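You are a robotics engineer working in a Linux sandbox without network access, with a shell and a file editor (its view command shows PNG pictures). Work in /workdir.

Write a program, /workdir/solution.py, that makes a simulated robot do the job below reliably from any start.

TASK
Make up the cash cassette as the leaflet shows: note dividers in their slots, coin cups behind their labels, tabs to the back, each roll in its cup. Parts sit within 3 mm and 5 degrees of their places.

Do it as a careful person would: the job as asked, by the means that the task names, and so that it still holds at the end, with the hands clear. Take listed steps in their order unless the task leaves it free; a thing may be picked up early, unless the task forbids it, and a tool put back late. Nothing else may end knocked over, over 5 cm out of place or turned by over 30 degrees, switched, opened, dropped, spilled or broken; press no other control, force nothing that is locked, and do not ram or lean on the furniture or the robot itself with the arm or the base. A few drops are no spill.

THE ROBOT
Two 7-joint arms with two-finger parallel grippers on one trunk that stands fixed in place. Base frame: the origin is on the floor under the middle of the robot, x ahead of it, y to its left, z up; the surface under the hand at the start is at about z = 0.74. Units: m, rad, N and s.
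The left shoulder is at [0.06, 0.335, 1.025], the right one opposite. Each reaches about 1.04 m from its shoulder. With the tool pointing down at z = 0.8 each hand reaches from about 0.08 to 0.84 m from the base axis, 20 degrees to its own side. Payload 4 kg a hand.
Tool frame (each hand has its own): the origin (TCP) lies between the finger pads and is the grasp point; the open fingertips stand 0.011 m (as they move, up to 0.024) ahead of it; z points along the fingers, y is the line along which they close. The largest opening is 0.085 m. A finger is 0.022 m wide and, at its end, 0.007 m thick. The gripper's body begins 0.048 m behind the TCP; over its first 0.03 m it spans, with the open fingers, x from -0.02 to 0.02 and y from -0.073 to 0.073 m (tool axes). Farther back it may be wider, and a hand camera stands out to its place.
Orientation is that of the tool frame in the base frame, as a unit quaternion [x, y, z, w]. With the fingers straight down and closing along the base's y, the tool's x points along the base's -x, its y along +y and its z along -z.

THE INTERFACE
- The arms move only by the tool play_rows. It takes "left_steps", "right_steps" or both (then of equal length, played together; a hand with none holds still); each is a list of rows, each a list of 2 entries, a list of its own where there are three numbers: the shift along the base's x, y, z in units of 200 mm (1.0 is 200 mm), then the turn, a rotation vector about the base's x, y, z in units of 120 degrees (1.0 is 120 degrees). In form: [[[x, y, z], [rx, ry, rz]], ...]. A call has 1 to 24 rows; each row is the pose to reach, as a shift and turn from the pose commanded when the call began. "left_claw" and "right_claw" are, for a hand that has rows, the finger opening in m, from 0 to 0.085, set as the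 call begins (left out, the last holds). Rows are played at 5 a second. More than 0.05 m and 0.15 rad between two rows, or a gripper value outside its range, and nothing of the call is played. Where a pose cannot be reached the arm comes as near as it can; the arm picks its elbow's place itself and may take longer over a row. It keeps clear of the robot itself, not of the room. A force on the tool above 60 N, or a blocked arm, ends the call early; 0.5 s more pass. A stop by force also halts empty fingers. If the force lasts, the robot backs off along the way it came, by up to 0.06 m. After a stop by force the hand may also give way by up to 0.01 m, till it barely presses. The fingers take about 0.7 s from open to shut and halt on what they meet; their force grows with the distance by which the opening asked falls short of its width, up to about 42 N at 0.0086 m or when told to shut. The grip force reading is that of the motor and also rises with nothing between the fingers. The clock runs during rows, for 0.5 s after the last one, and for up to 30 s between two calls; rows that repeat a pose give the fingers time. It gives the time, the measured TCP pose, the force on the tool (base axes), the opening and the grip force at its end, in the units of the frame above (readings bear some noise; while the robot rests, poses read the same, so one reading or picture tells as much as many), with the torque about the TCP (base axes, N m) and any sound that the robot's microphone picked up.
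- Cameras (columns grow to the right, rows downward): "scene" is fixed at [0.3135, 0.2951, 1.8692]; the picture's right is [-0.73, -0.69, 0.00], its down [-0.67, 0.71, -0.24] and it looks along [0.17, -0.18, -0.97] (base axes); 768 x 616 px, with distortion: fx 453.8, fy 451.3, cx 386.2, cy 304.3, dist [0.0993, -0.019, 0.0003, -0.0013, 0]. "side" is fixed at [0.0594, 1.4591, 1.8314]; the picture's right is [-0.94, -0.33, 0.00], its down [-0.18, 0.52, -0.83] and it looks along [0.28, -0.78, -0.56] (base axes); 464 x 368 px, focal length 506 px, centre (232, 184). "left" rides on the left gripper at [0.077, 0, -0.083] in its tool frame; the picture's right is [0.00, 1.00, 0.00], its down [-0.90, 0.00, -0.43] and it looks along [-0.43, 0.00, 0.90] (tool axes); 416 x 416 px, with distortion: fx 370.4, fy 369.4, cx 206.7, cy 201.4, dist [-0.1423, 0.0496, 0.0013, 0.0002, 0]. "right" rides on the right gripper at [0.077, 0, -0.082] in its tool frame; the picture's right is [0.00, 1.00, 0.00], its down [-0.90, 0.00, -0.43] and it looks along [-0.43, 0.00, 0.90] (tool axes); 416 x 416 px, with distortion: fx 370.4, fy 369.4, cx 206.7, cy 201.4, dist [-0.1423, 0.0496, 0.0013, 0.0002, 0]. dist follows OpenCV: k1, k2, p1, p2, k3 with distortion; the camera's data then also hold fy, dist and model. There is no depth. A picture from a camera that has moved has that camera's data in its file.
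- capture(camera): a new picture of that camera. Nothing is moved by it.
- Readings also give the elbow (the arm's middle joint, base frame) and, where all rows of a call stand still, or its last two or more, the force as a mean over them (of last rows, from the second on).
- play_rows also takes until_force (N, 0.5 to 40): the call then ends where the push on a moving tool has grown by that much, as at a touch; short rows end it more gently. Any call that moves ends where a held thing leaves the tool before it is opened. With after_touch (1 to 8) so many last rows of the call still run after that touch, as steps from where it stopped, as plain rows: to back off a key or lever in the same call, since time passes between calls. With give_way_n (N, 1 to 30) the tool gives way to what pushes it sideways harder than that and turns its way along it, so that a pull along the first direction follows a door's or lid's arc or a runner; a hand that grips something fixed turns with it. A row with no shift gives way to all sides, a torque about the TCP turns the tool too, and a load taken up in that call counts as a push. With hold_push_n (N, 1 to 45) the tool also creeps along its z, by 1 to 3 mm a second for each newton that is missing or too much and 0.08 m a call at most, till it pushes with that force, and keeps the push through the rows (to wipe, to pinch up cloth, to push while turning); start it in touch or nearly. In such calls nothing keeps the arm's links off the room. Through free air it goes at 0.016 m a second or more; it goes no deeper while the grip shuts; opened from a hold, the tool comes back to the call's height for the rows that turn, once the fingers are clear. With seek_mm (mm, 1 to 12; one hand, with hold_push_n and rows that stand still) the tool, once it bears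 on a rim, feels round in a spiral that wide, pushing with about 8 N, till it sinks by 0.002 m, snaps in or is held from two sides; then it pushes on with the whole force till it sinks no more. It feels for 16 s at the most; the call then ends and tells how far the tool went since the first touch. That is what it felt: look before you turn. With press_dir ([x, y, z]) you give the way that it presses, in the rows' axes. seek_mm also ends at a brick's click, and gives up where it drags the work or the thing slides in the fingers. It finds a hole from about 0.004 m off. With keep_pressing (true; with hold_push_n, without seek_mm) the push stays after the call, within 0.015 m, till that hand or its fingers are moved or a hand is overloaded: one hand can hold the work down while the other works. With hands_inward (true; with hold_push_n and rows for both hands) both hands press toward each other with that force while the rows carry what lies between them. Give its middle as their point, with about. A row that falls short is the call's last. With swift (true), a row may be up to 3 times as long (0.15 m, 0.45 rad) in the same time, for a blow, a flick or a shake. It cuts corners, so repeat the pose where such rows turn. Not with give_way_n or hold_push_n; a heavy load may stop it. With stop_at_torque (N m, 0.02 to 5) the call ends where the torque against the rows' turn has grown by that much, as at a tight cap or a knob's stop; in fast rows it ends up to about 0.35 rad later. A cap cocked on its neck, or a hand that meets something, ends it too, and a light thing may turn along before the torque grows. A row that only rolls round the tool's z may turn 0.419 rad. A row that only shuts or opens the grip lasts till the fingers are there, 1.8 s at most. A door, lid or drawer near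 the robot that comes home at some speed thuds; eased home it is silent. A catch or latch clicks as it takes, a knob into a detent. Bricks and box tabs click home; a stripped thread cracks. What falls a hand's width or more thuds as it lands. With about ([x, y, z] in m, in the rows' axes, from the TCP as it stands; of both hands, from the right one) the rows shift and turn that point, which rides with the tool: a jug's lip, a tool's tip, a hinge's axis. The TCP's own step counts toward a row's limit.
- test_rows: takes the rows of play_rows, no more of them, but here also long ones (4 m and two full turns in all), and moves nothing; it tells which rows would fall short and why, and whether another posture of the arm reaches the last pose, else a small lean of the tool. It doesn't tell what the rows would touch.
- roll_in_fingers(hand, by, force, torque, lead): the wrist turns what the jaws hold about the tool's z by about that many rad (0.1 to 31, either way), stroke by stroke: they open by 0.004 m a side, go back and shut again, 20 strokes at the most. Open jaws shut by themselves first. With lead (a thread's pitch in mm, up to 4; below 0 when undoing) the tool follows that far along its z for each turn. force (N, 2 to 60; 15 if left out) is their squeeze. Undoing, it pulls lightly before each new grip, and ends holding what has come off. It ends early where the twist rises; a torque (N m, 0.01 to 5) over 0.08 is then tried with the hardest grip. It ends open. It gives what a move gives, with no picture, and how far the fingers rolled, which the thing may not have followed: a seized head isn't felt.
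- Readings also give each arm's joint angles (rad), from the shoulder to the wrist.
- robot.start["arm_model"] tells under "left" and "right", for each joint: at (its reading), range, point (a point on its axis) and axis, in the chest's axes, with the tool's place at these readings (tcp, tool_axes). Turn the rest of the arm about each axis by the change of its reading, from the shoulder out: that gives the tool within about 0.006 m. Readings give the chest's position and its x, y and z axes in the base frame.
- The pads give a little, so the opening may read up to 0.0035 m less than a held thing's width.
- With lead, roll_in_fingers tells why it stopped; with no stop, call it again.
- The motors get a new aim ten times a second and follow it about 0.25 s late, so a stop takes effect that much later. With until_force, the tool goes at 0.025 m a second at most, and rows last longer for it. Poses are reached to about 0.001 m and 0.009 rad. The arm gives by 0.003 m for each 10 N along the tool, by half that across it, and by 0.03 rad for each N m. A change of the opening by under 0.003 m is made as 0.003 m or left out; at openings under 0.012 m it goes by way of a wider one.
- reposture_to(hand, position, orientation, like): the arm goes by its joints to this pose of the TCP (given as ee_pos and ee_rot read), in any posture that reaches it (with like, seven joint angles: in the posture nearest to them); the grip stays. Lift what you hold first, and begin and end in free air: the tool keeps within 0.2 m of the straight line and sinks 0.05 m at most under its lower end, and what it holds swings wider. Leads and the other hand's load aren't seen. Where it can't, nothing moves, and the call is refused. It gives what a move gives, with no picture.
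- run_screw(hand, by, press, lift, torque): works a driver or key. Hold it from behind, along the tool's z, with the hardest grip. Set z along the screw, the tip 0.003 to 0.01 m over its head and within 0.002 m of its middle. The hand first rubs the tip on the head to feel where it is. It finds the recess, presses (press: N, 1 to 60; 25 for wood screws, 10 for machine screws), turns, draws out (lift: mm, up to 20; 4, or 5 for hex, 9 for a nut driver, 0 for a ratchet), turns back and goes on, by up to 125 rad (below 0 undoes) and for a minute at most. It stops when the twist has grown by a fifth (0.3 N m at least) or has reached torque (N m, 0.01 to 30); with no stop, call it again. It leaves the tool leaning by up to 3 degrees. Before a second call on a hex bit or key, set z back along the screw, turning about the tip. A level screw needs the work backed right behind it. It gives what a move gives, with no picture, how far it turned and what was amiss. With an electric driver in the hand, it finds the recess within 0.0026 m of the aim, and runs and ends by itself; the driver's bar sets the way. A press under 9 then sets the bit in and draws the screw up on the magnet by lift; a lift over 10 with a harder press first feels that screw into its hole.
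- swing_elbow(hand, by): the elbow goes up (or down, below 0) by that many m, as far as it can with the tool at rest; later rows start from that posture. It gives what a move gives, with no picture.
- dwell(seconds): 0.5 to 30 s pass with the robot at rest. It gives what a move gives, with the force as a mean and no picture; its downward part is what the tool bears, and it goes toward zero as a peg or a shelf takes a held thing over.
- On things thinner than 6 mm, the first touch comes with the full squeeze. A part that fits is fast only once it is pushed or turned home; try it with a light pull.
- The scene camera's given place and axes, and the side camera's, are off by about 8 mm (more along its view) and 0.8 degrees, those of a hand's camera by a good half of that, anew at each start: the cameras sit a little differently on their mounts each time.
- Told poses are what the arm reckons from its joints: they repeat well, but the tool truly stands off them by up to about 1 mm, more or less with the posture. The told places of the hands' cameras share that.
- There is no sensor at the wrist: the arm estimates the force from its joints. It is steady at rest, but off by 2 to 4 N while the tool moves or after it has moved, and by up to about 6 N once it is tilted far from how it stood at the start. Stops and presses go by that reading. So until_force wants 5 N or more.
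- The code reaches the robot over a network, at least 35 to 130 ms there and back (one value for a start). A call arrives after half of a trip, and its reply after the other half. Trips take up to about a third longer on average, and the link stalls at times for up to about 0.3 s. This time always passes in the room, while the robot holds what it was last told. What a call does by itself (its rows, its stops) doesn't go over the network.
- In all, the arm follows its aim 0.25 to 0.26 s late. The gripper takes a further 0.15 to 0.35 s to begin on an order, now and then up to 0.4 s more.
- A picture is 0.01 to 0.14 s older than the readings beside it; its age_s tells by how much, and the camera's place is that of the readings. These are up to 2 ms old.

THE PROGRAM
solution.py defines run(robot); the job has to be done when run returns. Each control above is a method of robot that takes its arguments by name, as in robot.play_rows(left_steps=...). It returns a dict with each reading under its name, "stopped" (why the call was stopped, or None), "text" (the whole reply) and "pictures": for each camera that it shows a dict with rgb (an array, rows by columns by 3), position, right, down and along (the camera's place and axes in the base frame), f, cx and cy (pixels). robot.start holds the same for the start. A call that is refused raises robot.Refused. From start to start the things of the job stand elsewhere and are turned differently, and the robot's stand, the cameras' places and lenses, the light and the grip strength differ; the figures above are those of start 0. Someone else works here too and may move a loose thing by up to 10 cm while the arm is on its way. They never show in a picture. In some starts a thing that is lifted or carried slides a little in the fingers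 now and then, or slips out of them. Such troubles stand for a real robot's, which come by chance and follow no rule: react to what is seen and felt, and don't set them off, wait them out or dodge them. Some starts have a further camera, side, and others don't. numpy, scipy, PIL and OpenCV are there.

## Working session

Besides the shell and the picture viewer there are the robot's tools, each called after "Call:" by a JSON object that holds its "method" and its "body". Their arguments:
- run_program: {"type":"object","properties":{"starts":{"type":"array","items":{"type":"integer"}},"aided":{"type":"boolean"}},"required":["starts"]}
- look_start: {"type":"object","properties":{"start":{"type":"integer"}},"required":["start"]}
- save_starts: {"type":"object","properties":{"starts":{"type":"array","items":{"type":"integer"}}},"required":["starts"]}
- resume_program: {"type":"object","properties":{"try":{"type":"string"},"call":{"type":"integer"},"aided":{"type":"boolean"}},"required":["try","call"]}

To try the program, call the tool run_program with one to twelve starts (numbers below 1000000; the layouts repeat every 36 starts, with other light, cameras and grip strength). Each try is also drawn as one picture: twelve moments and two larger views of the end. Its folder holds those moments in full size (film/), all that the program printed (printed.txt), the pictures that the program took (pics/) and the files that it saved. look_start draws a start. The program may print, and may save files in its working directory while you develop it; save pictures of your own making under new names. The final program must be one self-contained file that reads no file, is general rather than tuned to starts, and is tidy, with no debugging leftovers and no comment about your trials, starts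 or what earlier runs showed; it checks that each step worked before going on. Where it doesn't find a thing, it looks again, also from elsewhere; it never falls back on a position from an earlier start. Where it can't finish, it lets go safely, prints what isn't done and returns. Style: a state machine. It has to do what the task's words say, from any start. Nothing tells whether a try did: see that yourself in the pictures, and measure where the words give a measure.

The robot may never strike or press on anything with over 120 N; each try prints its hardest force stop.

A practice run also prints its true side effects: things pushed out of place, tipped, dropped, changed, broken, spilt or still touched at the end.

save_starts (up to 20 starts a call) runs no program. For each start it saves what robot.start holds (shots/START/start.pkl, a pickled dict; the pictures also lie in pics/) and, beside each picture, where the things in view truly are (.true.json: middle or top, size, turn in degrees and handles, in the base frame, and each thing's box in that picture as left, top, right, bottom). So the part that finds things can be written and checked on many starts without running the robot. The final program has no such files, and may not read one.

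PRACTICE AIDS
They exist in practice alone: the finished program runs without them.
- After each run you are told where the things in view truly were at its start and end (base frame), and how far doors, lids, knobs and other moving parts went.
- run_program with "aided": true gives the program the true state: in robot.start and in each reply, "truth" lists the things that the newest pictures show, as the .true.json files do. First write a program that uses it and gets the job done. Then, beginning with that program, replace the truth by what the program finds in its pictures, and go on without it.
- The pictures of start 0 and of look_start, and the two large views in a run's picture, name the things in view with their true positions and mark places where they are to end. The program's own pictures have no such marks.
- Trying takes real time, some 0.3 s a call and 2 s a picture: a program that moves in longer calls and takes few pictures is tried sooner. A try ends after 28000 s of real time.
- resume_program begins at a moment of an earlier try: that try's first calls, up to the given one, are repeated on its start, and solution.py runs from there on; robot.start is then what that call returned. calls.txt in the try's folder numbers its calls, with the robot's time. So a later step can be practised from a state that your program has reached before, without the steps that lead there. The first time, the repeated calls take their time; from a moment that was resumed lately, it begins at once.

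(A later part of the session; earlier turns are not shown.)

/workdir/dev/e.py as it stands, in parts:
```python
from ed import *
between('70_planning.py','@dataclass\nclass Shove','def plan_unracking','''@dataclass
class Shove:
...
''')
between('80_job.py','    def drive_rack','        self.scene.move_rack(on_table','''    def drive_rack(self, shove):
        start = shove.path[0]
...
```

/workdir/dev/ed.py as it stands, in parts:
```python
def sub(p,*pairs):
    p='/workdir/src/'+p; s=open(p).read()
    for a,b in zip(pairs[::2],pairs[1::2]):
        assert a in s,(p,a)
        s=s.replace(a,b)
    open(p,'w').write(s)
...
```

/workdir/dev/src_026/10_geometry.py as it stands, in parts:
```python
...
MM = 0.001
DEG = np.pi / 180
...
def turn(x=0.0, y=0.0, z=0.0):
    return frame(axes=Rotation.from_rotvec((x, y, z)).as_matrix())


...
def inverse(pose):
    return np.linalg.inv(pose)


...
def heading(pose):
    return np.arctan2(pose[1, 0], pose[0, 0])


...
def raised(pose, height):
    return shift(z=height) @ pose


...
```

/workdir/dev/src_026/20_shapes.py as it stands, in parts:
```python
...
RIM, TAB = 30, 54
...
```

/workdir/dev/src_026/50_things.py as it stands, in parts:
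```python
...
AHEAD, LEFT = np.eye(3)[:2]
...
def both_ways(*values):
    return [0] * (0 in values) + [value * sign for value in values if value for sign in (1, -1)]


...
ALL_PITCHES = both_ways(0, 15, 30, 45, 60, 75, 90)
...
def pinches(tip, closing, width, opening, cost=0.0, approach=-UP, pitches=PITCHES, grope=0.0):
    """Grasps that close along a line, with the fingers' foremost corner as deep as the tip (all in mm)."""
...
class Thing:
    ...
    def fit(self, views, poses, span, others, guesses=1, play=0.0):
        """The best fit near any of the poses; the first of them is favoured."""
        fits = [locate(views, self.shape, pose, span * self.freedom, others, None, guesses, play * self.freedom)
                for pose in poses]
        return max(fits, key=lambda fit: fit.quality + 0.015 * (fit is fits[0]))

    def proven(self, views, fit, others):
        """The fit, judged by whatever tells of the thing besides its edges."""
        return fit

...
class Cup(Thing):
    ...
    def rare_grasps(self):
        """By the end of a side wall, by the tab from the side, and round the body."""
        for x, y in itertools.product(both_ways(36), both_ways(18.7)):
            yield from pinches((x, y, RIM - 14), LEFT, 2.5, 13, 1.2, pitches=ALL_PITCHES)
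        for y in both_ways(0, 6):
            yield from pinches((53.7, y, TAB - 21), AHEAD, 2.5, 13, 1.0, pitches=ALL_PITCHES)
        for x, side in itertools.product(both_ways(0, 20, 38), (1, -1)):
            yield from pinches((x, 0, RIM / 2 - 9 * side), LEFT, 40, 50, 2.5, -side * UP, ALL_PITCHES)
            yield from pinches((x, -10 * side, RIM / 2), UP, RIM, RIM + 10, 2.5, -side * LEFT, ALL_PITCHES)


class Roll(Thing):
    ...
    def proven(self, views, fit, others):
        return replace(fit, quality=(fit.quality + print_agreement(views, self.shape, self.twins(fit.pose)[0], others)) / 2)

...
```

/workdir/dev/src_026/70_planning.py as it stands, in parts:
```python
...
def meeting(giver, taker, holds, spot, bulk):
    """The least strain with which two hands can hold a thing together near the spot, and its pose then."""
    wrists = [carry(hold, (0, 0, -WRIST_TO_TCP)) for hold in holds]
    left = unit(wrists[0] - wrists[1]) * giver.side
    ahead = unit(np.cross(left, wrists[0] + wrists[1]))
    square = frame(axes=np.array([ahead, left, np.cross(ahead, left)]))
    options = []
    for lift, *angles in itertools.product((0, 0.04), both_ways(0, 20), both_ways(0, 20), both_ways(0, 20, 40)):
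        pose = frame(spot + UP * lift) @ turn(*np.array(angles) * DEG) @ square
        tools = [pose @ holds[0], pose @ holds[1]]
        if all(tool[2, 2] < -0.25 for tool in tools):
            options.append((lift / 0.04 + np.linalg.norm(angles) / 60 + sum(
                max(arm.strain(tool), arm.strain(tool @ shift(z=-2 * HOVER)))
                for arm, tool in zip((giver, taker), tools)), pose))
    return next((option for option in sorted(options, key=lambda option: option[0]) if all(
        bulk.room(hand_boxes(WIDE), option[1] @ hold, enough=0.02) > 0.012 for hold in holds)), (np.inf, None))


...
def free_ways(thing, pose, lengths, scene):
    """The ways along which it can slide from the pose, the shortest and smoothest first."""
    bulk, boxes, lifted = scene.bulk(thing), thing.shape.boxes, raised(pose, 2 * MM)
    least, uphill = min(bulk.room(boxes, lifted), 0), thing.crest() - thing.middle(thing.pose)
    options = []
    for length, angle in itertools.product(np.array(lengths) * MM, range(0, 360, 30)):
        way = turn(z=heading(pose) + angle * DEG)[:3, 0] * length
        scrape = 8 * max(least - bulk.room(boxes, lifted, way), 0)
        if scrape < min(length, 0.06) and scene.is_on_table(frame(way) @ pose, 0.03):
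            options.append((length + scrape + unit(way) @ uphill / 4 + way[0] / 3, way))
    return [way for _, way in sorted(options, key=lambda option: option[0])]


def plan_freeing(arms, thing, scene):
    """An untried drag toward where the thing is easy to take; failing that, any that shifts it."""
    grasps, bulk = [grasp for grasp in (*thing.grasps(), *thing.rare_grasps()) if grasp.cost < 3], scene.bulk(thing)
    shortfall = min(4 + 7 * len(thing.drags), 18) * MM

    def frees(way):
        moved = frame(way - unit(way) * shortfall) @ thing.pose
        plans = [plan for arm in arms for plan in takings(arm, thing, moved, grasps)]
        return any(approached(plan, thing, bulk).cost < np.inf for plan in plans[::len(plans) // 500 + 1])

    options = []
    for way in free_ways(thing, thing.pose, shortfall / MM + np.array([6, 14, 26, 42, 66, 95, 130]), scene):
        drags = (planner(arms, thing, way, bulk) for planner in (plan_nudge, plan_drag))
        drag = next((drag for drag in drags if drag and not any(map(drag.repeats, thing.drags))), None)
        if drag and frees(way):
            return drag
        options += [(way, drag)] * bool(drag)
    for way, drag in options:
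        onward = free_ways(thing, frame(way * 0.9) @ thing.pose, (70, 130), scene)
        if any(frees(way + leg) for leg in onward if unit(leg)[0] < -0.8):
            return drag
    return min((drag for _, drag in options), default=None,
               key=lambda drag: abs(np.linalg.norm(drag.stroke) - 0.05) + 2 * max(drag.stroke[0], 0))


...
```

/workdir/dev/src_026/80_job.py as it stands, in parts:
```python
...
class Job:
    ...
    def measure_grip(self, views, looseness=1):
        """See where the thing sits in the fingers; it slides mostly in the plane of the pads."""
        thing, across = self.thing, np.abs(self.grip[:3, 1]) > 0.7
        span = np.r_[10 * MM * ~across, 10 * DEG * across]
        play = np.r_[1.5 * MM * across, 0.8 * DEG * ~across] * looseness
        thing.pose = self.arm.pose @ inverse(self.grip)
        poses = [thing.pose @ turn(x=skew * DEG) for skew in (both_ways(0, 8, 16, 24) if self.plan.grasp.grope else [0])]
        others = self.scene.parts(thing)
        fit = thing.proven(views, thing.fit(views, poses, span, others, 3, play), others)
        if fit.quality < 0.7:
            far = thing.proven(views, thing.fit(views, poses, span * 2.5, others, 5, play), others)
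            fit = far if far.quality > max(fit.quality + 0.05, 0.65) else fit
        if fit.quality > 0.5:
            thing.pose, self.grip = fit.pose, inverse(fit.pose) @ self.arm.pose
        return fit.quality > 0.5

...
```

View /workdir/view/a.png

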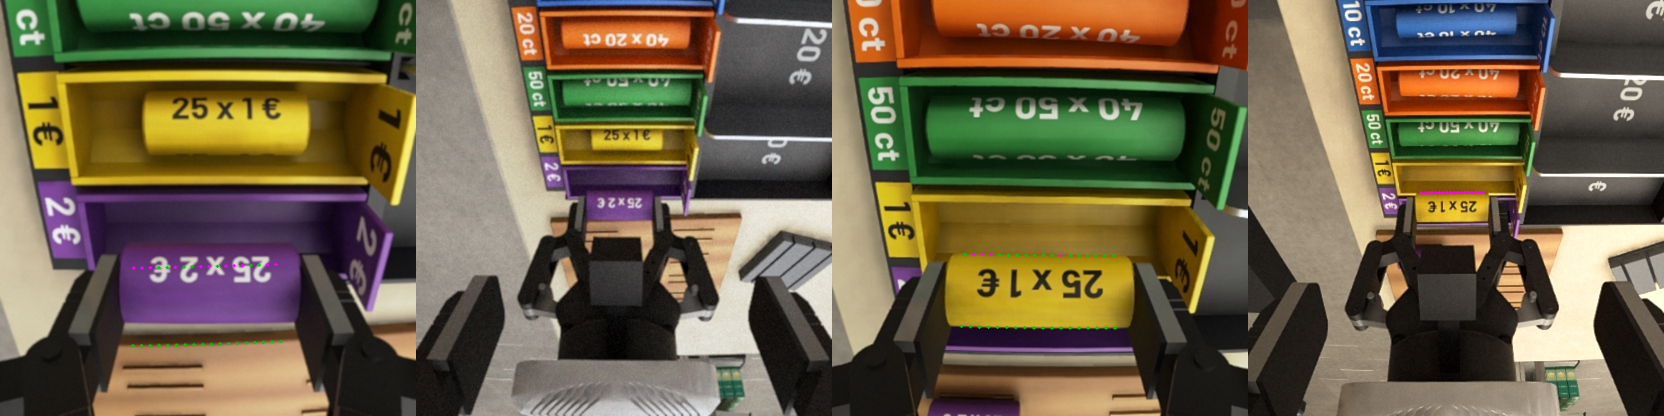

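```bash
cd /workdir/dev && python3 - <<'E'
from ed import *
import inspect,ed; print(inspect.getsource(ed))
E
X='anchor|fit v|fingers|carry>ALIGN|lower>CHECK|set_down' W=125 ./lg 027_start318 '^10 CT CUP' '^1 CT ROLL' | sed -n '8,110p' | grep -v 'hunt>PLAN'
```

```text
def sub(p,*pairs):
    p='/workdir/src/'+p; s=open(p).read()
    for a,b in zip(pairs[::2],pairs[1::2]):
        assert a in s,(p,a)
        s=s.replace(a,b)
    open(p,'w').write(s)
def between(p,a,b,new):
    p='/workdir/src/'+p; s=open(p).read(); i=s.index(a); j=s.index(b,i+1) if b else len(s)
    open(p,'w').write(s[:i]+new+s[j:])

 plan>CHOOSE #300 cpu1.5 
20 CT CUP try 1 #300 t760
 plan>CHOOSE #302 
50 CT CUP try 1 #302 t794
 plan>GRASP #304 l w2 tip[0 19 15] z[0.1 0. -1.] cost0.7
 DROP
 carry>SET_DOWN #314 F[-0.2 1.3 -0.1] w0.0 TWISTED [0.7 1. -0. 0.7 0.1 1.3 -0.7]
50 CT CUP try 2 #316 t821
 survey v102 50 ct cup seated q0.96 err[-1.1 -0.9 -0.1]
 hunt>CHOOSE #322 cpu82.2 
1 EURO CUP try 1 #322 t828
 plan>GRASP #324 l w2 tip[0 -19 16] z[0.3 0. -1.] cost1.2
 DROP
 carry>SET_DOWN #333 F[-0.4 1.5 -0.9] w0.0 TWISTED [0.4 0.5 0.1 1.7 0.1 0.7 -0.4]
1 EURO CUP try 2 #335 t880
 survey v107 1 euro cup stray [-84. 288. 27.] up[0. -0. 1.] q0.98 err[-0.2 -1.5 0.6]
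 plan>GRASP #341 l w2 tip[0 -19 16] z[0.3 0. -1.] cost1.3
 check>CHOOSE #360 off 0.1 mm 0.3 deg
2 EURO CUP try 1 #360 t952
 plan>GRASP #363 l w2 tip[-54 0 17] z[0. -0.3 -1.] cost3.1
 DROP
 carry>SET_DOWN #372 F[1.7 1.3 1.2] w0.0
2 EURO CUP try 2 #374 t981
 survey v119 2 euro cup stray [62. 226. 27.] up[-0. -0. 1.] q0.95 err[-0.3 -1.1 0.]
 plan>GRASP #380 l w2 tip[-54 0 17] z[0. -0.3 -1.] cost3.1
 WEAK CASSETTE v124 q0.46 [-0.2 -0.1 -0. 0.1 0. -0.]
 check>CHOOSE #399 off 0.3 mm 0.2 deg
10 CT CUP try 3 #399 t1057
 survey v129 10 ct cup stray [-71. 13. 35.] up[-0. 0.9 0.3] q0.80 err[-1.5 -0.5 0.8]
 plan>CHOOSE #406 cpu1.4 
20 CT CUP try 2 #406 t1070
 plan>CHOOSE #408 
10 CT CUP try 4 #408 t1103
 survey v133 10 ct cup stray [-71. 13. 35.] up[-0. 0.9 0.3] q0.82 err[-1.5 -0.5 0.3]
 plan>CHOOSE #414 cpu1.5 
20 CT CUP try 3 #414 t1110
 plan>CHOOSE #416 
10 CT CUP try 5 #416 t1144
 survey v137 10 ct cup stray [-71. 13. 35.] up[-0. 0.9 0.3] q0.79 err[-1.5 -0.5 0.3]
 plan>CHOOSE #422 cpu1.4 
20 CT CUP try 4 #422 t1151
 plan>CHOOSE #424 
10 CT CUP try 6 #424 t1184
 survey v141 10 ct cup stray [-71. 13. 34.] up[-0. 0.9 0.3] q0.84 err[-1.4 -0.2 0.2]
 plan>CHOOSE #430 cpu1.3 
20 CT CUP try 5 #430 t1191
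 plan>CHOOSE #432 
10 CT CUP try 7 #432 t1225
 survey v145 10 ct cup stray [-71. 13. 35.] up[-0. 0.9 0.3] q0.80 err[-1.4 -0.4 0.4]
 plan>CHOOSE #438 cpu1.1 
20 CT CUP try 6 #438 t1232
 plan>CHOOSE #440 
10 CT CUP try 8 #440 t1265
 survey v149 10 ct cup stray [-70. 33. 30.] up[0. 0.8 -0.6] q0.39 err[-1. 19.6 -4.3]
 plan>DRAG #446 cpu5.2 
 drag>CHOOSE #452 stroke[0. -30. -0.] bear
10 CT CUP try 9 #452 t1320
 survey v152 10 ct cup stray [-71. 15. 37.] up[-0. 0.9 0.5] q0.79 err[-1.4 -0.4 1.]
 plan>GRASP #458 r w2 tip[-54 0 17] z[0. -0.3 -1.] cost4.9
 reposture left
 check>CHOOSE #480 cpu1.0 off 0.1 mm 0.7 deg
20 CT CUP try 7 #480 t1408
 plan>GRASP #483 l w2 tip[-54 0 14] z[0. 0. -1.] cost2.5
 DROP
 carry>SET_DOWN #492 F[-1.9 0.1 -1.] w0.0
20 CT CUP try 8 #494 t1443
 survey v164 20 ct cup seated q0.97 err[-1. 0.1 0.4]
 hunt>CHOOSE #500 cpu45.1 
```

```bash
cd /workdir/dev && OMP_NUM_THREADS=1 python3 fs.py 027 3 1 318:96:012; cat why.py
```

```text
from fs import *
for a in sys.argv[1:]:
    r,s,n=a.split(':'); R=Run(r+'_start'+s); sc,t,V=case(R,int(n),'after'); sc.settle(t); bulk=sc.bulk(t); G=[*t.grasps(),*t.rare_grasps()]
    print(a,t.name,t.middle(t.pose)/MM,'up',t.pose[2,:3],'hd %.0f'%(heading(t.pose)/DEG),'room %.1f'%(bulk.room(t.shape.boxes,t.pose)/MM))
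    for arm in []:
        P=takings(arm,t,t.pose,G); Q=[q for q in (approached(p,t,bulk) for p in P) if q.cost<np.inf]
        rooms=sorted([(bulk.room(grasping_boxes(p.grasp),p.tool)/MM,i) for i,p in enumerate(P)])[::-1][:6:2]
        print('  ',arm.name,len(P),len(Q),[gs(q) for q in Q[:2]],['%.1f %s'%(r,gs(P[i])) for r,i in rooms])
    t0=time.time(); arms=[A['right'],A['left']]; print('  plan',gs(plan_recovery(arms,t,sc)),'%.0fs'%(time.time()-t0)); t0=time.time(); d=plan_freeing(arms,t,sc); print('  drag',d and (d.stroke/MM,d.bearing),'%.0fs'%(time.time()-t0))
```

View /workdir/view/a.png

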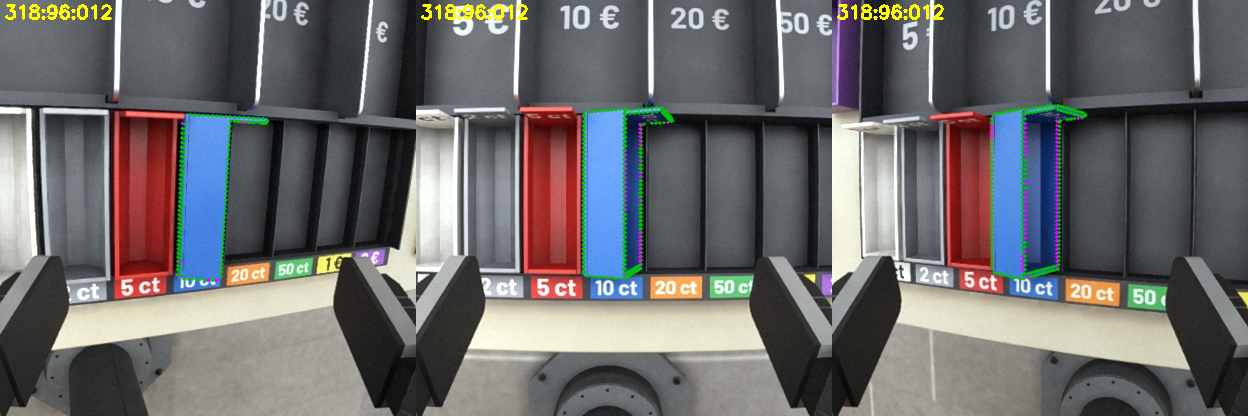

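```bash
cd /workdir/dev && sed -i 's/for arm in \[\]:/for arm in A.values():/' why.py && OMP_NUM_THREADS=1 python3 why.py 027:318:96 027:318:152; cat ../src/60_scene.py; grep -n "class Bulk" -A48 ../src/*.py | cut -d- -f3- | cut -c1-150
```

```text
027:318:96 10 ct cup [607.6  -37.18 774.19] up [-0.01  0.94  0.33] hd 0 room -0.7
   left 61 0 [] ['-7.6 c6.1 l w2 tip[54  6 44] z[ 0. -1. -0.]', '-7.6 c6.3 l w2 tip[54 -6 44] z[ 0.  -1.  -0.3]', '-7.6 c6.3 l w2 tip[54  6 44] z[ 0.  -1.  -0.3]']
   right 98 0 [] ['4.4 c4.2 r w2 tip[-54   0  21] z[ 0.  -0.6 -0.8]', '2.7 c4.0 r w2 tip[-54   0  20] z[ 0.  -0.5 -0.8]', '1.2 c3.9 r w2 tip[-54   0  18] z[ 0.  -0.4 -0.9]']
  plan NONE 1s
  drag None 0s
027:318:152 10 ct cup [607.64 -35.43 777.  ] up [-0.    0.89  0.45] hd -0 room 0.5
   left 59 0 [] ['6.9 c5.4 l w2 tip[-54   0  21] z[ 0.  -0.6 -0.8]', '-3.9 c6.0 l w2 tip[54  6 44] z[ 0. -1. -0.]', '-4.8 c5.5 l w2 tip[54  6 44] z[ 0.  -1.  -0.3]']
   right 220 1 ['c4.4 r w2 tip[-54   0  17] z[ 0.  -0.3 -1. ]'] ['6.9 c4.0 r w2 tip[-54   0  21] z[ 0.  -0.6 -0.8]', '5.0 c3.8 r w2 tip[-54   0  20] z[ 0.  -0.5 -0.8]', '3.1 c3.6 r w2 tip[-54   0  18] z[ 0.  -0.4 -0.9]']
  plan c4.9 r w2 tip[-54   0  17] z[ 0.  -0.3 -1. ] 0s
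  drag None 0s


# ---------------------------------------------------------------- what is known of the table

TABLE_TOP = np.array([box(-2000, 2000, -2000, 2000, -100, 0)])
WORKPLACE = np.array([box(-200, 400, -800, 800, -100, 300)])
MAT_CELL = np.array([box(-55, 55, -26, 26, 0, 10), box(-24, 24, -10.3, 10.3, 10, 13)])
ON_MAT = 9.7 * MM
SNUG = np.array([2 * MM, 2 * MM, 1.5 * MM, 0.4 * DEG, 0.4 * DEG, 0.4 * DEG])
NUDGE = np.array([5 * MM, 5 * MM, 0, 0, 0, 1.5 * DEG])
WHOLE_BAYS = [shift(y=bays * 44 * MM) for bays in both_ways(1, 2, 3, 4)]  # so shifted, it looks much the same


def on_table(pose):
    return shift(*pose[:2, 3], TABLE) @ turn(z=heading(pose))


def loaded_rack(slots):
    return Solid([*RACK.boxes, *(carry(slot, DIVIDER.boxes[0]) for slot in slots)])


class Scene:
    def __init__(self, cassette, bays):
        self.cassette = self.middle = cassette
        dividers = [Divider(name, cassette @ shift(SLOT_MIDDLE * MM, y * MM, (FLOOR + 24) * MM))
                    for name, y in zip(("right", "middle", "left"), SLOT_SIDES[::-1])]
        cups = [Cup(coin, cassette @ shift(BAY_MIDDLE * MM, BAY_SIDES[bay] * MM, FLOOR * MM))
                for coin, bay in enumerate(bays)]
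        self.things = dividers + cups + [Roll(coin, cup) for coin, cup in enumerate(cups)]
        self.racked = dict(zip(dividers, RACK_SLOTS))
        self.rack = self.rack_home = None
        self.mat = []
        self.plain = 0.5  # the share of the cassette's edges that has to agree with a picture
        self.leaflet = LEAFLET * (2, 1.5, 1), self._leaflet_at(0.17, 0, 0)  # till it is found, all the room it may take

    def _leaflet_at(self, ahead, aside, angle):
        return self.middle @ shift(ahead, aside) @ turn(z=angle) @ turn(y=LEAFLET_LEAN)

    def find_leaflet(self, views):
        """Find it by its pattern of dark drawings; True where that is clear."""
        pattern = np.vstack([DRAWINGS, PAPER])
        is_paper = np.arange(len(pattern)) >= len(DRAWINGS)

        def mismatch(place, coarse=False):
            points, total = carry(self._leaflet_at(*place), pattern), 0
            for view in views:
                pixels = view.project(points)
                seen = ((pixels > 0) & (pixels < view.size)).all(1) if coarse else view.shows(points)
                if seen.mean() > 0.4:
                    total -= np.corrcoef(view.colours(pixels[seen]).min(1), is_paper[seen])[0, 1]
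            return np.nan_to_num(total) / len(views)

        places = itertools.product(np.arange(0.17, 0.36, 0.015), np.arange(-0.24, 0.25, 0.015), np.arange(-30, 31, 6) * DEG)
        rough = min(places, key=lambda place: mismatch(place, True))
        best = minimize(mismatch, rough, method="Nelder-Mead",
                        options={"initial_simplex": rough + np.eye(4, 3) * (0.01, 0.01, 3 * DEG)})
        if best.fun < -0.85:
            self.leaflet = LEAFLET, self._leaflet_at(*best.x)
        return best.fun < -0.85

    def parts(self, *without):
        """The shapes that may hide something, with their poses."""
        parts = [(thing.shape, thing.pose) for thing in self.things
                 if thing.pose is not None and not (thing.stray and thing.missing) and thing not in without]
        if self.rack is not None and RACK not in without:
            parts.append((RACK, self.rack))
        return parts if CASSETTE in without else parts + [(CASSETTE, self.cassette)]

    def bulk(self, *without, leaflet=True):
        """All that a hand has to keep clear of."""
        return Bulk([(shape.boxes, pose) for shape, pose in self.parts(*without)]
                    + [(MAT_CELL, pose) for pose in self.mat]
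                    + [(TABLE_TOP, self.middle)] + [self.leaflet] * leaflet)

    def _sight_cassette(self, views, span=NUDGE):
        return locate(views, CASSETTE, on_table(self.cassette), span, self.parts(CASSETTE), SNUG, 2)

    def move_cassette(self, pose):
        change, self.cassette = pose @ inverse(self.cassette), pose
        for thing in self.things:
            thing.seat = change @ thing.seat
            if thing.seated:
                thing.pose = change @ thing.pose

    def seek_cassette(self, views):
        """Find it, with all that sits in it, wherever it is in views of the whole; True where it has been moved."""
        known, fits = self.cassette, []
        for pose in [known, *(fit.pose for view in views for fit in cassette_sightings(view))]:
            self.move_cassette(pose)
            fits.append(self._sight_cassette(views))
        best = max(fits, key=lambda fit: fit.quality * (fit.share > 0.15))
        moved = best.quality > max(fits[0].quality + 0.15, 0.55)
        self.move_cassette(best.pose if moved else known)
        return moved

    def follow_cassette(self, close, wide):
        """Find the cassette in a wide view, then more exactly in a close one; the wide one is shifted to agree."""
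        usual = np.median(wide.mount.offsets[-7:], 0)
        wide.told = frame(usual) @ wide.told
        rough = self._sight_cassette([wide])
        if rough.quality < self.plain:
            return False
        self.move_cassette(rough.pose)
        fine = self._sight_cassette([close], NUDGE / 2)
        if fine.quality > 0.5 and near(fine.pose, rough.pose, 4 * MM, 1.2 * DEG):
            self.move_cassette(fine.pose)
            wide.told = fine.pose @ inverse(rough.pose) @ wide.told
            wide.mount.offsets.append(usual + (fine.pose - rough.pose)[:3, 3])
        return True

    def update(self, view, things):
        """Follow those of the things that should show in the view, and look for the missing ones."""
        if any(thing in self.racked for thing in things):
            self.follow_rack(view)
        things = [thing for thing in things if thing not in self.racked and not thing.stray]
        for thing in things:
            if thing.pose is not None and view.shows(carry(thing.pose, thing.shape.core)).all():
                fit = thing.fit([view], thing.rivals(thing.pose), FLAT * 0.6, self.parts(thing))
                thing.missing = fit.quality < thing.sure - 0.08 or thing.tint([view], fit.pose) < 0.25
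                if not thing.missing:
                    thing.pose = fit.pose
        sightings = [(merit, thing, pose) for thing in things if thing.missing
                     for merit, pose in self._sightings(view, thing)]
        for _, thing, pose in sorted(sightings, key=lambda sighting: -sighting[0]):
            if thing.missing and self._is_vacant(thing, pose):
                if isinstance(thing, Roll) and thing.pose is None:
                    self.mat.append(on_table(pose))
                thing.pose, thing.missing = pose, False

    def _sightings(self, view, thing):
        stance = raised(thing.stance, TABLE + ON_MAT * isinstance(thing, Roll) - thing.foot(thing.stance))
        known = [(other.shape, other.pose) for other in self.things if not other.missing]
        for pose in candidates(view, thing.shape, thing.colour, stance, 5, thing.turns, known):
            fit = thing.fit([view], thing.rivals(pose), FLAT * 0.7, known)
            tint = thing.tint([view], fit.pose)
            if fit.quality > thing.sure and fit.share > 0.7 and tint > 0.3 and thing.is_laid_out(view, fit.pose):
                yield fit.quality * (0.5 + tint), fit.pose

    def survey(self, views, wanted):
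        """From views of one spot, see how the wanted thing and all others there lie; gives those things."""
        fit = self._sight_cassette(views)
        if fit.quality > 0.6 and fit.share > 0.2:
            self.move_cassette(fit.pose)
        if self.rack is not None:
            fit = self._sight_rack(views, self.rack)
            if fit.quality > 0.6 and fit.share > 0.4:
                self.move_rack(fit.pose)
        things = [wanted] + [thing for thing in self.things if thing is not wanted and thing not in self.racked
                             and thing.pose is not None and thing.is_in_view(views)]
        for thing in things:
            self._examine(views, thing)
        return things

    def _examine(self, views, thing):
        fit = self._follow(views, thing)
        if fit.quality < (0.9 if thing.stray else thing.sure):
            fit = max([fit, *self._discover(views, thing)], key=lambda fit: fit.quality + fit.share / 6)
        missing = fit.quality < (0.7 if thing.missing else 0.5)
        if missing and not thing.stray and self._may_be_hidden(thing):
            return
        thing.missing = missing
        upset = (thing.missing or thing.stray or thing.seated
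                 or not any(near(twin, thing.pose, 3 * MM, 4 * DEG) for twin in thing.twins(fit.pose)))
        if upset and not thing.missing:
            thing.pose = thing.twins(fit.pose)[0]
        thing.seated = thing.is_home()
        thing.stray = upset and not thing.seated
        if thing.stray and not thing.missing:
            self.settle(thing)

    def settle(self, thing):
        """What seems to lie nearly flat on the table or the cassette's floor does so; nothing sinks into them."""
        floors = Bulk([(TABLE_TOP, self.middle), (CASSETTE_FLOOR[None], self.cassette)])
        upward = max((*thing.pose[:3, :3].T, *-thing.pose[:3, :3].T), key=UP.dot)
        middle = frame(thing.middle(thing.pose))
        level = middle @ turn(*np.cross(upward, UP)) @ inverse(middle) @ thing.pose
        if upward[2] > np.cos(8 * DEG) and floors.room(thing.shape.boxes, level) < 3.2 * MM:
            thing.pose = level
        thing.pose = raised(thing.pose, -floors.room(thing.shape.boxes, thing.pose, enough=0.0))

    def _follow(self, views, thing):
        if thing.pose is None:
            return Fit(None)
        fit = self._polish(views, thing, (thing.variants if thing.stray else thing.rivals)(thing.pose))
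        return fit if self._is_likely(views, thing, fit, 0.4) else Fit(None)

    def _polish(self, views, thing, poses):
        """The best fit near the poses; where the fingers have shut on nothing, only a very good one counts."""
        fit = thing.proven(views, thing.fit(views, poses, FREE * 0.3, self.parts(thing), 3), self.parts(thing))
        doubts = sum(np.linalg.norm(thing.middle(fit.pose) - spot) < 10 * MM for spot in thing.blanks)
        return replace(fit, quality=max(fit.quality, 0) ** (1 + min(doubts, 2)))

    def _discover(self, views, thing):
        others = self.parts(thing)
        guesses = ranked_guesses(views, thing.shape, thing.colour, thing.guesses(views), thing.coloured * 4 / 3)
        poses = (pose for pose in guesses if self._is_vacant(thing, pose))
        seats = [other.seat for other in self.things if type(other) is type(thing) and not other.seated]
        fits = [thing.fit(views, [pose], FREE * 0.4, others) for pose in distinct(poses, 30, 8 * MM, 14 * DEG)]
        fits += [thing.fit(views, [seat], thing.play, others, 1, SNUG / 2) for seat in seats]
        fits = sorted((fit for fit in fits if self._is_likely(views, thing, fit)), key=lambda fit: -fit.quality)
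        fits = [self._polish(views, thing, [pose]) for fit in fits[:3] for pose in thing.variants(fit.pose)]
        return [fit for fit in fits if fit.quality > 0.7 and self._is_likely(views, thing, fit)
                and thing.has_own_print(views, fit.pose, others)]

    def _is_likely(self, views, thing, fit, strictness=1.0):
        """Whether enough of it shows, in its colour, resting on something, and where nothing else is."""
        fixed = Bulk([(CASSETTE.boxes, self.cassette), (TABLE_TOP, self.middle), self.leaflet]
                     + [(other.shape.boxes, other.pose) for other in self.things
                        if other.seated and other is not thing and not isinstance(other, Roll)])
        return (fit.share > 0.45 * strictness and thing.tint(views, fit.pose) > thing.coloured * strictness
                and self.bulk(thing, leaflet=False).room(thing.shape.boxes, fit.pose) < 7 * MM
                and fixed.room(thing.shape.boxes, fit.pose) > -7 * MM and self._is_vacant(thing, fit.pose))

    def is_covered(self, thing, pose):
        """Whether a stray thing lies over that place."""
        return any(Bulk([(other.shape.boxes, other.pose)]).room(thing.shape.boxes, pose, UP * 0.1) < MM
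                   for other in self.things if other.stray and not other.missing and other is not thing)

    def _may_be_hidden(self, thing):
        return self.is_covered(thing, thing.pose) or any(other.stray and other.missing for other in self.things)

    def is_on_table(self, pose, margin=0.0):
        return inside([carry(inverse(self.middle), pose[:3, 3])], WORKPLACE, -margin)[0]

    def _is_vacant(self, thing, pose):
        """Whether the place is on the table and not taken; a roll may lie in a cup."""
        return self.is_on_table(pose) and not any(
            inside(carry(inverse(other.pose) @ pose, thing.shape.core), other.shape.body[None], MM).mean() > 0.35
            for other in self.things
            if not other.missing and other is not thing and {type(thing), type(other)} != {Cup, Roll})

    def move_rack(self, pose):
        self.rack = pose
        self.rack_home = pose if self.rack_home is None else self.rack_home
        for divider, slot in self.racked.items():
            divider.pose = pose @ slot

    def _sight_rack(self, views, pose):
        """The rack with its dividers; as those may lean or glare, its own edges count for half."""
        others, slots = self.parts(RACK, *self.racked), self.racked.values()
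        fit = locate(views, loaded_rack(slots), pose, FLAT, others)
        bare = refine(views, RACK, fit.pose, SNUG / 2, others + [(DIVIDER, fit.pose @ slot) for slot in slots])
        return replace(fit, quality=(fit.quality + bare.quality) / 2)

    def follow_rack(self, view):
        """Find the rack where it was, or else anywhere in the view."""
        fits = [] if self.rack is None else [self._sight_rack([view], self.rack)]
        if not fits or fits[0].quality < 0.72:
            fits += [self._sight_rack([view], pose) for pose in candidates(
                view, loaded_rack(self.racked.values()), DARK, shift(z=TABLE) @ HALF_TURN, 5, 18,
                self.parts(RACK, *self.racked))]
        fits = [fit for fit in fits if fit.share > 0.7 and fit.quality > 0.6]
        for divider in self.racked:
            divider.missing = not fits
        if fits:
            self.move_rack(max(fits, key=lambda fit: fit.quality).pose)


def cassette_sightings(view):
    span = np.array([15 * MM, 15 * MM, 15 * MM, 0, 0, 6 * DEG])
    fits = [locate([view], CASSETTE, pose, span, slack=FREE)
            for pose in candidates(view, CASSETTE, DARK, shift(z=TABLE), 3, 36, tile=140)]
    if fits:
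        best = max(fits, key=lambda fit: fit.quality)
        fits += [locate([view], CASSETTE, best.pose @ slip, span / 2, slack=FREE) for slip in WHOLE_BAYS]
    return fits


def find_cassette(view):
    fits = [fit for fit in cassette_sightings(view) if fit.quality > 0.55 and fit.share > 0.4]
    return max(fits, key=lambda fit: fit.quality).pose if fits else None


def white_of(view, cassette):
    """The colour of white: its cast from the cassette's grey floor, its brightness from the table."""
    floor = carry(cassette, lattice(box(0, 100, -160, 160, FLOOR, FLOOR), (9, 15, 1)))
    grey = np.median(view.colours(view.project(floor)), 0)
    return (grey * np.percentile((view.rgb / grey).max(2), 90)).astype(np.float32)


def read_labels(views, cassette):
    """For each coin its bay. The labels have the cups' colours; of the two pale ones, 1 ct has dark print."""
    costs = []
    for label in LABELS:
        points = carry(cassette, lattice(label, (9, 21, 1)))
        paper = np.abs(np.arange(len(points)) % 21 - 10) > 8
        view = max(views, key=lambda view: view.shows(points).mean() - apart(view.pose, cassette)[0] / 10)
        rgb = view.colours(view.project(points)) / view.mount.white
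        hue, saturation, _ = cv2.cvtColor(rgb.mean(0)[None, None], cv2.COLOR_RGB2HSV)[0, 0]
        ink = rgb.mean(1).reshape(9, 21)[2:7, 4:17].mean() / rgb[paper].mean() - 1
        costs.append([saturation * 5 + ink, saturation * 5 - ink]
                     + [abs(wrap(hue - np.mean(hues), 360)) / 30 * min(saturation * 5, 1) for hues in HUES])
    return linear_sum_assignment(np.transpose(costs))[1]
../src/10_geometry.py:121:class Bulk:
    """Sets of boxes, each set at its pose."""

    def __init__(self, parts):
        self.middles = np.vstack([carry(pose, boxes.mean(1)) for boxes, pose in parts])
        self.halves = np.vstack([np.ptp(boxes, axis=1) / 2 for boxes, _ in parts])
        self.axes = np.vstack([np.tile(pose[:3, :3].T, (len(boxes), 1, 1)) for boxes, pose in parts])

    def room(self, boxes, pose, sweep=np.zeros(3), enough=10 * MM):
        """The least gap to the boxes as they move from the pose by the sweep; below 0 they collide."""
        axes, halves = pose[:3, :3].T, np.ptp(boxes, axis=1) / 2
        between = self.middles[:, None] - carry(pose, boxes.mean(1)) - sweep / 2
        crossed = np.cross(self.axes[:, :, None], axes).reshape(-1, 9, 3)
        normals = np.concatenate([self.axes, np.broadcast_to(axes, self.axes.shape), unit(crossed + 1e-9)], 1)
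        reach = (np.abs(normals @ self.axes.transpose(0, 2, 1)) @ self.halves[:, :, None]
                 + np.abs(normals @ axes.T) @ halves.T + np.abs(normals @ sweep)[:, :, None] / 2)
        return min((np.abs(normals @ between.transpose(0, 2, 1)) - reach).max(1).min(), enough)
```

```bash
cd /workdir/dev && python3 - <<'E'
from ed import *
sub('50_things.py','''        """By the end of a side wall, by the tab from the side, and round the body."""
''','''        """By the end of a side wall, by the tab or the front wall from the side, and round the body."""
''','''            yield from pinches((53.7, y, TAB - 21), AHEAD, 2.5, 13, 1.0, pitches=ALL_PITCHES)
''','''            yield from pinches((53.7, y, TAB - 21), AHEAD, 2.5, 13, 1.0, pitches=ALL_PITCHES)
            yield from pinches((-53.7, y, RIM - 13), AHEAD, 2.5, 11, 2.5, pitches=both_ways(20, 30, 40, 50))
''')
sub('70_planning.py','''    """The ways along which it can slide from the pose, the shortest and smoothest first."""
''','''    """The ways along which it can slide from the pose, the shortest and smoothest first."""
''','''    options = []
    for way in free_ways(thing, thing.pose, shortfall / MM + np.array([6, 14, 26, 42, 66, 95, 130]), scene):
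''','''    options, rocks = [], [turn(z=heading(thing.pose) + angle * DEG)[:3, 0] * 0.015 for angle in range(0, 360, 90)]
    for way in free_ways(thing, thing.pose, shortfall / MM + np.array([6, 14, 26, 42, 66, 95, 130]), scene) or rocks:
''','''failing that, any that shifts it."""''','''failing that, any that shifts or rocks it."""''')
sub('80_job.py','''        """See where the thing sits in the fingers; it slides mostly in the plane of the pads."""''',
'''        """See where the thing sits in the fingers; it slides in the plane of the pads, and mostly downward."""''',
'''            far = thing.proven(views, thing.fit(views, poses, span * 2.5, others, 5, play), others)
''','''            sunk = [raised(self.arm.pose @ inverse(self.plan.grasp.pose), -depth * MM) for depth in (0, 12, 24)]
            far = max((thing.proven(views, thing.fit(views, starts, span * wider, others, 5, play), others)
                       for starts, wider in [*(([pose], 1) for pose in sunk), (poses, 2.5)]),
                      key=lambda fit: fit.quality + fit.share / 6)
''')
E
./build.sh; cat lib.py | head -20; OMP_NUM_THREADS=1 python3 why.py 027:318:96 027:318:152 | cut -c1-260
```

```text
2397 solution.py
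import glob,pickle,sys,os,time
sys.path.insert(0,'/workdir/dev')
from mont import mont
for _f in sorted(glob.glob('/workdir/src/[0-9]*.py')): exec(compile(open(_f).read(),_f,'exec'))
np.set_printoptions(suppress=True,precision=2,linewidth=200)
def loadv(run,name,mount,opening=0.085):
    p=pickle.load(open(f'/workdir/runs/{run}/{name}.pkl','rb')); v=View(p,mount)
    v.tool=v.told@inverse(frame((0.0765,0,-0.0825),Rotation.from_matrix(np.c_[[0,1,0],[-0.9025,0,-0.431],[-0.431,0,0.9025]]).as_matrix())); v.opening=opening; v.raw=p['rgb']; return v
def draw(v,items,sc=2,others=()):
    im=cv2.resize((getattr(v,'raw',v.rgb*255))[...,::-1].astype(np.uint8),None,fx=sc,fy=sc,interpolation=cv2.INTER_CUBIC)
    for sh,po in items:
        t=Trace(v,sh,po,2,others); g,w=t.matches()
        for p,gg,ww in zip(t.pixels,g,w):
            cv2.circle(im,tuple(np.rint(((p+.5)*sc-.5)*4).astype(int)),4,(0,200,0) if ww>0 and abs(gg)<1 else (255,0,255),-1,cv2.LINE_AA,2)
    return im
027:318:96 10 ct cup [607.6  -37.18 774.19] up [-0.01  0.94  0.33] hd 0 room -0.7
   left 67 0 [] ['10.0 c6.3 l w2 tip[-54   6  25] z[ 0.  -0.8 -0.6]', '7.5 c6.3 l w2 tip[-54   0  25] z[ 0.  -0.8 -0.6]', '1.9 c6.3 l w2 tip[-54  -6  25] z[ 0.  -0.8 -0.6]']
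   right 122 1 ['c5.1 r w2 tip[-54   0  21] z[ 0.  -0.3 -0.9]'] ['10.0 c5.0 r w2 tip[-54   6  25] z[ 0.  -0.8 -0.6]', '10.0 c4.6 r w2 tip[-54   6  24] z[ 0.  -0.6 -0.8]', '9.0 c4.4 r w2 tip[-54   6  22] z[ 0.  -0.5 -0.9]']
  plan c5.1 r w2 tip[-54   0  21] z[ 0.  -0.3 -0.9] 0s
  drag (array([19.  ,  0.04,  0.  ]), 0.0) 0s
027:318:152 10 ct cup [607.64 -35.43 777.  ] up [-0.    0.89  0.45] hd -0 room 0.5
   left 71 2 ['c4.8 l w2 tip[-54  -6  24] z[ 0.  -0.6 -0.8]', 'c6.4 l w2 tip[-54  -6  24] z[ 0.  -0.6 -0.8]'] ['10.0 c5.9 l w2 tip[-54   0  25] z[ 0.  -0.8 -0.6]', '10.0 c5.9 l w2 tip[-54   6  24] z[ 0.  -0.6 -0.8]', '10.0 c4.2 l w2 tip[-54   6  25] z[ 0.  -0.
   right 244 4 ['c4.4 r w2 tip[-54   0  17] z[ 0.  -0.3 -1. ]', 'c4.2 r w2 tip[-54   0  21] z[ 0.  -0.3 -0.9]'] ['10.0 c5.0 r w2 tip[-54   6  25] z[ 0.  -0.8 -0.6]', '10.0 c4.9 r w2 tip[-54   6  25] z[ 0.  -0.8 -0.6]', '10.0 c4.5 r w2 tip[-54   6  24] z[ 0.  -
  plan c4.2 r w2 tip[-54   0  21] z[ 0.  -0.3 -0.9] 0s
  drag (array([19., -0., -0.]), 0.0) 0s
```

```bash
cd /workdir/dev && python3 - <<'E'
from ed import *
sub('70_planning.py','''* 0.015 for angle in range(0, 360, 90)]''','''* 0.015 for angle in both_ways(90)]''')
E
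cat ../src/40_arm.py; cat sim2.py; grep -n "^WALL\|^FLOOR\|^RIM\|WALL,\|RIM, " ../src/20_shapes.py | head -5
```

```text
# ---------------------------------------------------------------- the arms

DOWN = np.diag([1.0, -1.0, -1.0, 1.0])  # fingers down, the camera on the far side
SHOULDER = np.array([0.06, 0.33, 1.025])
UPPER_ARM, FOREARM, WRIST_TO_TCP = 0.4208, 0.3143, 0.3095
JOINT_LIMITS = np.array([2.9, 2.1, 2.9, 2.42, 2.9, 1.95, 2.7])
FULL_STRETCH = 0.722
ELBOW_OUT = 35 * DEG
WIDE = 0.085
FAST, STEADY, SLOW, CREEP = 0.045, 0.025, 0.006, 0.002  # m per row
TOUCH = 8.0
PLUMB = 25 * DEG  # the pitch at which the camera looks straight down


def hand_boxes(opening):
    """Fingers, knuckles, body, camera and wrist, in the tool's frame."""
    knuckle = 62 + opening / 8 / MM
    return np.vstack([finger_boxes(opening), [
        box(-20, 20, -knuckle, knuckle, -95, -48), box(-40, 40, -45, 45, -140, -76),
        box(-65, 0, -25, 25, -145, -90), box(40, 102, -22, 22, -118, -74),
        box(-48, 80, -48, 48, -360, -140)]])


def attitude(spin=0.0, pitch=0.0):
    """The hand turned about the upright, its fingers pitched toward the side of its camera."""
    return turn(z=spin) @ DOWN @ turn(y=pitch)


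class Arm:
    def __init__(self, robot, name, readings):
        self.robot, self.name, self.readings = robot, name, readings
        self.side = 1 if name == "left" else -1
        self.mount = Mount()
        self.offset = np.zeros(3)  # brings its told positions in line with the other arm's
        self.camera = inverse(self.pose) @ self.look().told
        self.rest = shift(0.36, 0.58 * self.side, 1.08) @ DOWN

    def read(self, what):
        return np.asarray(self.readings[f"{self.name}_{what}"], float)

    @property
    def pose(self):
        return frame(self.read("ee_pos") + self.offset, Rotation.from_quat(self.read("ee_rot")).as_matrix())

    @property
    def opening(self):
        return float(self.read("gripper_width"))

    def look(self):
        self.readings.update(self.robot.capture(camera=self.name))
        picture = self.readings["pictures"][self.name]
        return View(dict(picture, position=picture["position"] + self.offset), self.mount, self.pose, self.opening)

    def wrist(self, pose):
        """The wrist as seen from the shoulder; the right arm is the left one's mirror image."""
        return carry(pose, (0, 0, -WRIST_TO_TCP)) * (1, self.side, 1) - SHOULDER

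    def posture(self, pose):
        """The joint angles that reach the pose with the elbow up and out, or None."""
        wrist = self.wrist(pose)
        stretch = np.linalg.norm(wrist)
        if not 0.2 < stretch < FULL_STRETCH:
            return None
        way = wrist / stretch
        out = unit(np.cross(UP, way))
        ahead = (UPPER_ARM ** 2 - FOREARM ** 2 + stretch ** 2) / (2 * stretch)
        elbow = way * ahead + np.sqrt(UPPER_ARM ** 2 - ahead ** 2) * (
            np.cross(way, out) * np.cos(ELBOW_OUT) + out * np.sin(ELBOW_OUT))
        joints, link = [], Rotation.identity()
        for bone in (elbow, wrist - elbow):
            x, y, z = link.inv().apply(unit(bone))
            joints += [np.arctan2(y, x), np.arccos(z)]
            link = link * Rotation.from_euler("ZY", joints[-2:])
        mirror = np.diag([1, self.side, 1])
        axes = link.as_matrix().T @ mirror @ pose[:3, :3] @ mirror
        joints += [np.arctan2(axes[1, 2], axes[0, 2]), np.arccos(np.clip(axes[2, 2], -1, 1)),
                   np.arctan2(-axes[2, 1], axes[2, 0])]
        joints[0] *= -1
        return np.array(joints) if np.all(np.abs(joints) < JOINT_LIMITS) else None

    def strain(self, pose):
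        """0 for a pose that is reached with ease, about 1 for an awkward one, endless beyond reach."""
        joints = self.posture(pose)
        if joints is None:
            return np.inf
        stretch = np.linalg.norm(self.wrist(pose))
        return np.maximum([(stretch - 0.69) / 0.03, (0.36 - stretch) / 0.06, abs(joints[4]) - 1.2,
                           (0.6 - joints[5]) / 0.3, (abs(joints[6]) - 1.5) / 1.2], 0).sum()

    def viewpoint(self, target, distance, axes):
        """The tool's pose, with these axes, at which the camera looks at the target from that far."""
        return shift(*(target - carry(axes @ self.camera, (0, 0, distance)))) @ axes

    def _call(self, control, **arguments):
        try:
            self.readings.update(control(**arguments))
        except self.robot.Refused:
            return False
        return not self.readings["stopped"]

    def _play(self, poses, start, claw=None, **options):
        rows = [[((pose[:3, 3] - start[:3, 3]) / 0.2).tolist(),
                 (untwist(pose @ inverse(start))[3:] / (120 * DEG)).tolist()] for pose in poses]
        options[f"{self.name}_steps"] = rows
        if claw is not None:
            options[f"{self.name}_claw"] = float(claw)
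        return self._call(self.robot.play_rows, **options)

    def leg(self, start, goal, pace, turning=0.125):
        """Eased rows from start to goal; the hand spins the way round that its last joint allows."""
        leans = [lean(pose @ DOWN) for pose in (start, goal)]
        spins = [heading(levelled(pose @ DOWN)) for pose in (start, goal)]
        now, then = self.posture(start), self.posture(goal)
        rough = 0 if now is None or then is None else self.side * (now[6] - then[6])
        first = np.r_[start[:3, 3], leans[0][:2], spins[0]]
        change = np.r_[goal[:3, 3], leans[1][:2], spins[1]] - first
        change[5] = rough + wrap(change[5] - rough)
        rows = max(np.linalg.norm(change[:3]) / pace, np.linalg.norm(change[3:]) / min(turning, 12 * pace))
        count = int(np.ceil(rows)) + 2
        speeds = np.minimum(np.minimum(np.arange(count), np.arange(count)[::-1]) + 1, 3)
        return [shift(*v[:3]) @ turn(*v[3:5]) @ attitude(v[5])
                for v in first + np.outer(np.cumsum(speeds) / speeds.sum(), change)]

    def move(self, *goals, pace=FAST, **options):
        """Go through the goals and come to rest; False where the arm was stopped or fell short."""
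        start, poses = self.pose, []
        for before, goal in zip((start,) + goals, goals):
            if not near(before, goal, 0.1 * MM, 0.05 * DEG):
                poses += self.leg(before, goal, pace, 0.25) + [goal] if options.get("swift") else self.leg(before, goal, pace)
        poses.append(goals[-1])
        for chunk in np.array_split(poses, np.ceil(len(poses) / 24)):
            if not self._play(chunk, start, **options):
                return False
            start = chunk[-1]
            if not near(self.pose, start, 8 * MM, 3 * DEG):
                return False
        return True

    def feel(self, *goals, pace=SLOW, force=TOUCH):
        """Move, but stop at a touch; True where the way was free."""
        return self.move(*goals, pace=pace, until_force=force)

    def set_fingers(self, opening):
        self._play([self.pose] * 2, self.pose, claw=opening)

    def straighten(self, pose):
        """Go to a pose in free air by the joints, so as to arrive in the usual posture."""
        return self._call(self.robot.reposture_to, hand=self.name, position=pose[:3, 3].tolist(),
                          orientation=Rotation.from_matrix(pose[:3, :3]).as_quat().tolist(),
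                          like=self.posture(pose).tolist())

    def is_twisted(self):
        usual = self.posture(self.pose)
        return usual is None or np.abs(self.read("joint angles") - usual)[[1, 3, 4, 5, 6]].max() > 0.5
from fs import *
import sim
from multiprocessing import Pool
def scene(k):
    for pat in sorted(glob.glob('../runs/01[4-9]*')+glob.glob('../runs/02*'),reverse=True):
        if int(pat.split('start')[1])%36==k:
            R=Run(pat.split('/')[-1])
            if R.d.get('setup') and R.d['setup']['rack'] is not None: return setup(R),'real'
    return sim.make(k),'sim'
def job(a):
    k,seed=a; t0=time.time(); sc,how=scene(k); o=[]; arm=A['right']
    if seed:
        g=np.random.default_rng(seed+k); sc.rack_home=None; sc.move_rack(sc.rack@shift(*g.normal(0,.002,2))@turn(z=g.normal(0,.015)))
    for t in sc.things[:3]:
        for i in range(3):
            p=plan_unracking(arm,t,t.pose,[*t.grasps()],sc.bulk(t))
            if p: break
            s=plan_pull(arm,sc)
            if not s: break
            o.append('PULL %.0f/%.0f'%tuple(np.array(apart(sc.rack,s.end))/(MM,DEG))); sc.move_rack(s.end)
        o.append('NONE' if not p else '%.1f%s'%(p.cost,'L'*int(p.pose[2,2]<.999)))
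        t.pose=t.seat; sc.racked.pop(t,None)
    for t in sc.things: t.pose=t.seat
    for i in range(3):
        if rack_astray(sc,sc.rack)>.5:
            s=plan_push(arm,sc); o.append('PUSH %.1f>%s'%(rack_astray(sc,sc.rack),s and '%.1f'%rack_astray(sc,s.end)))
            if not s: break
            sc.move_rack(s.end)
    return ' '.join(map(str,[k,how,*o,'%.0fs'%(time.time()-t0)]))
if __name__=='__main__':
    for r in Pool(2).map(job,[(k,s) for k in (map(int,sys.argv[2:]) if sys.argv[2:] else range(36)) for s in range(int(sys.argv[1]))],1): print(r)
131:FLOOR, RIB, LEDGE, WALL = 7, 21.4, 22.7, 34.2
145:RIM, TAB = 30, 54
```

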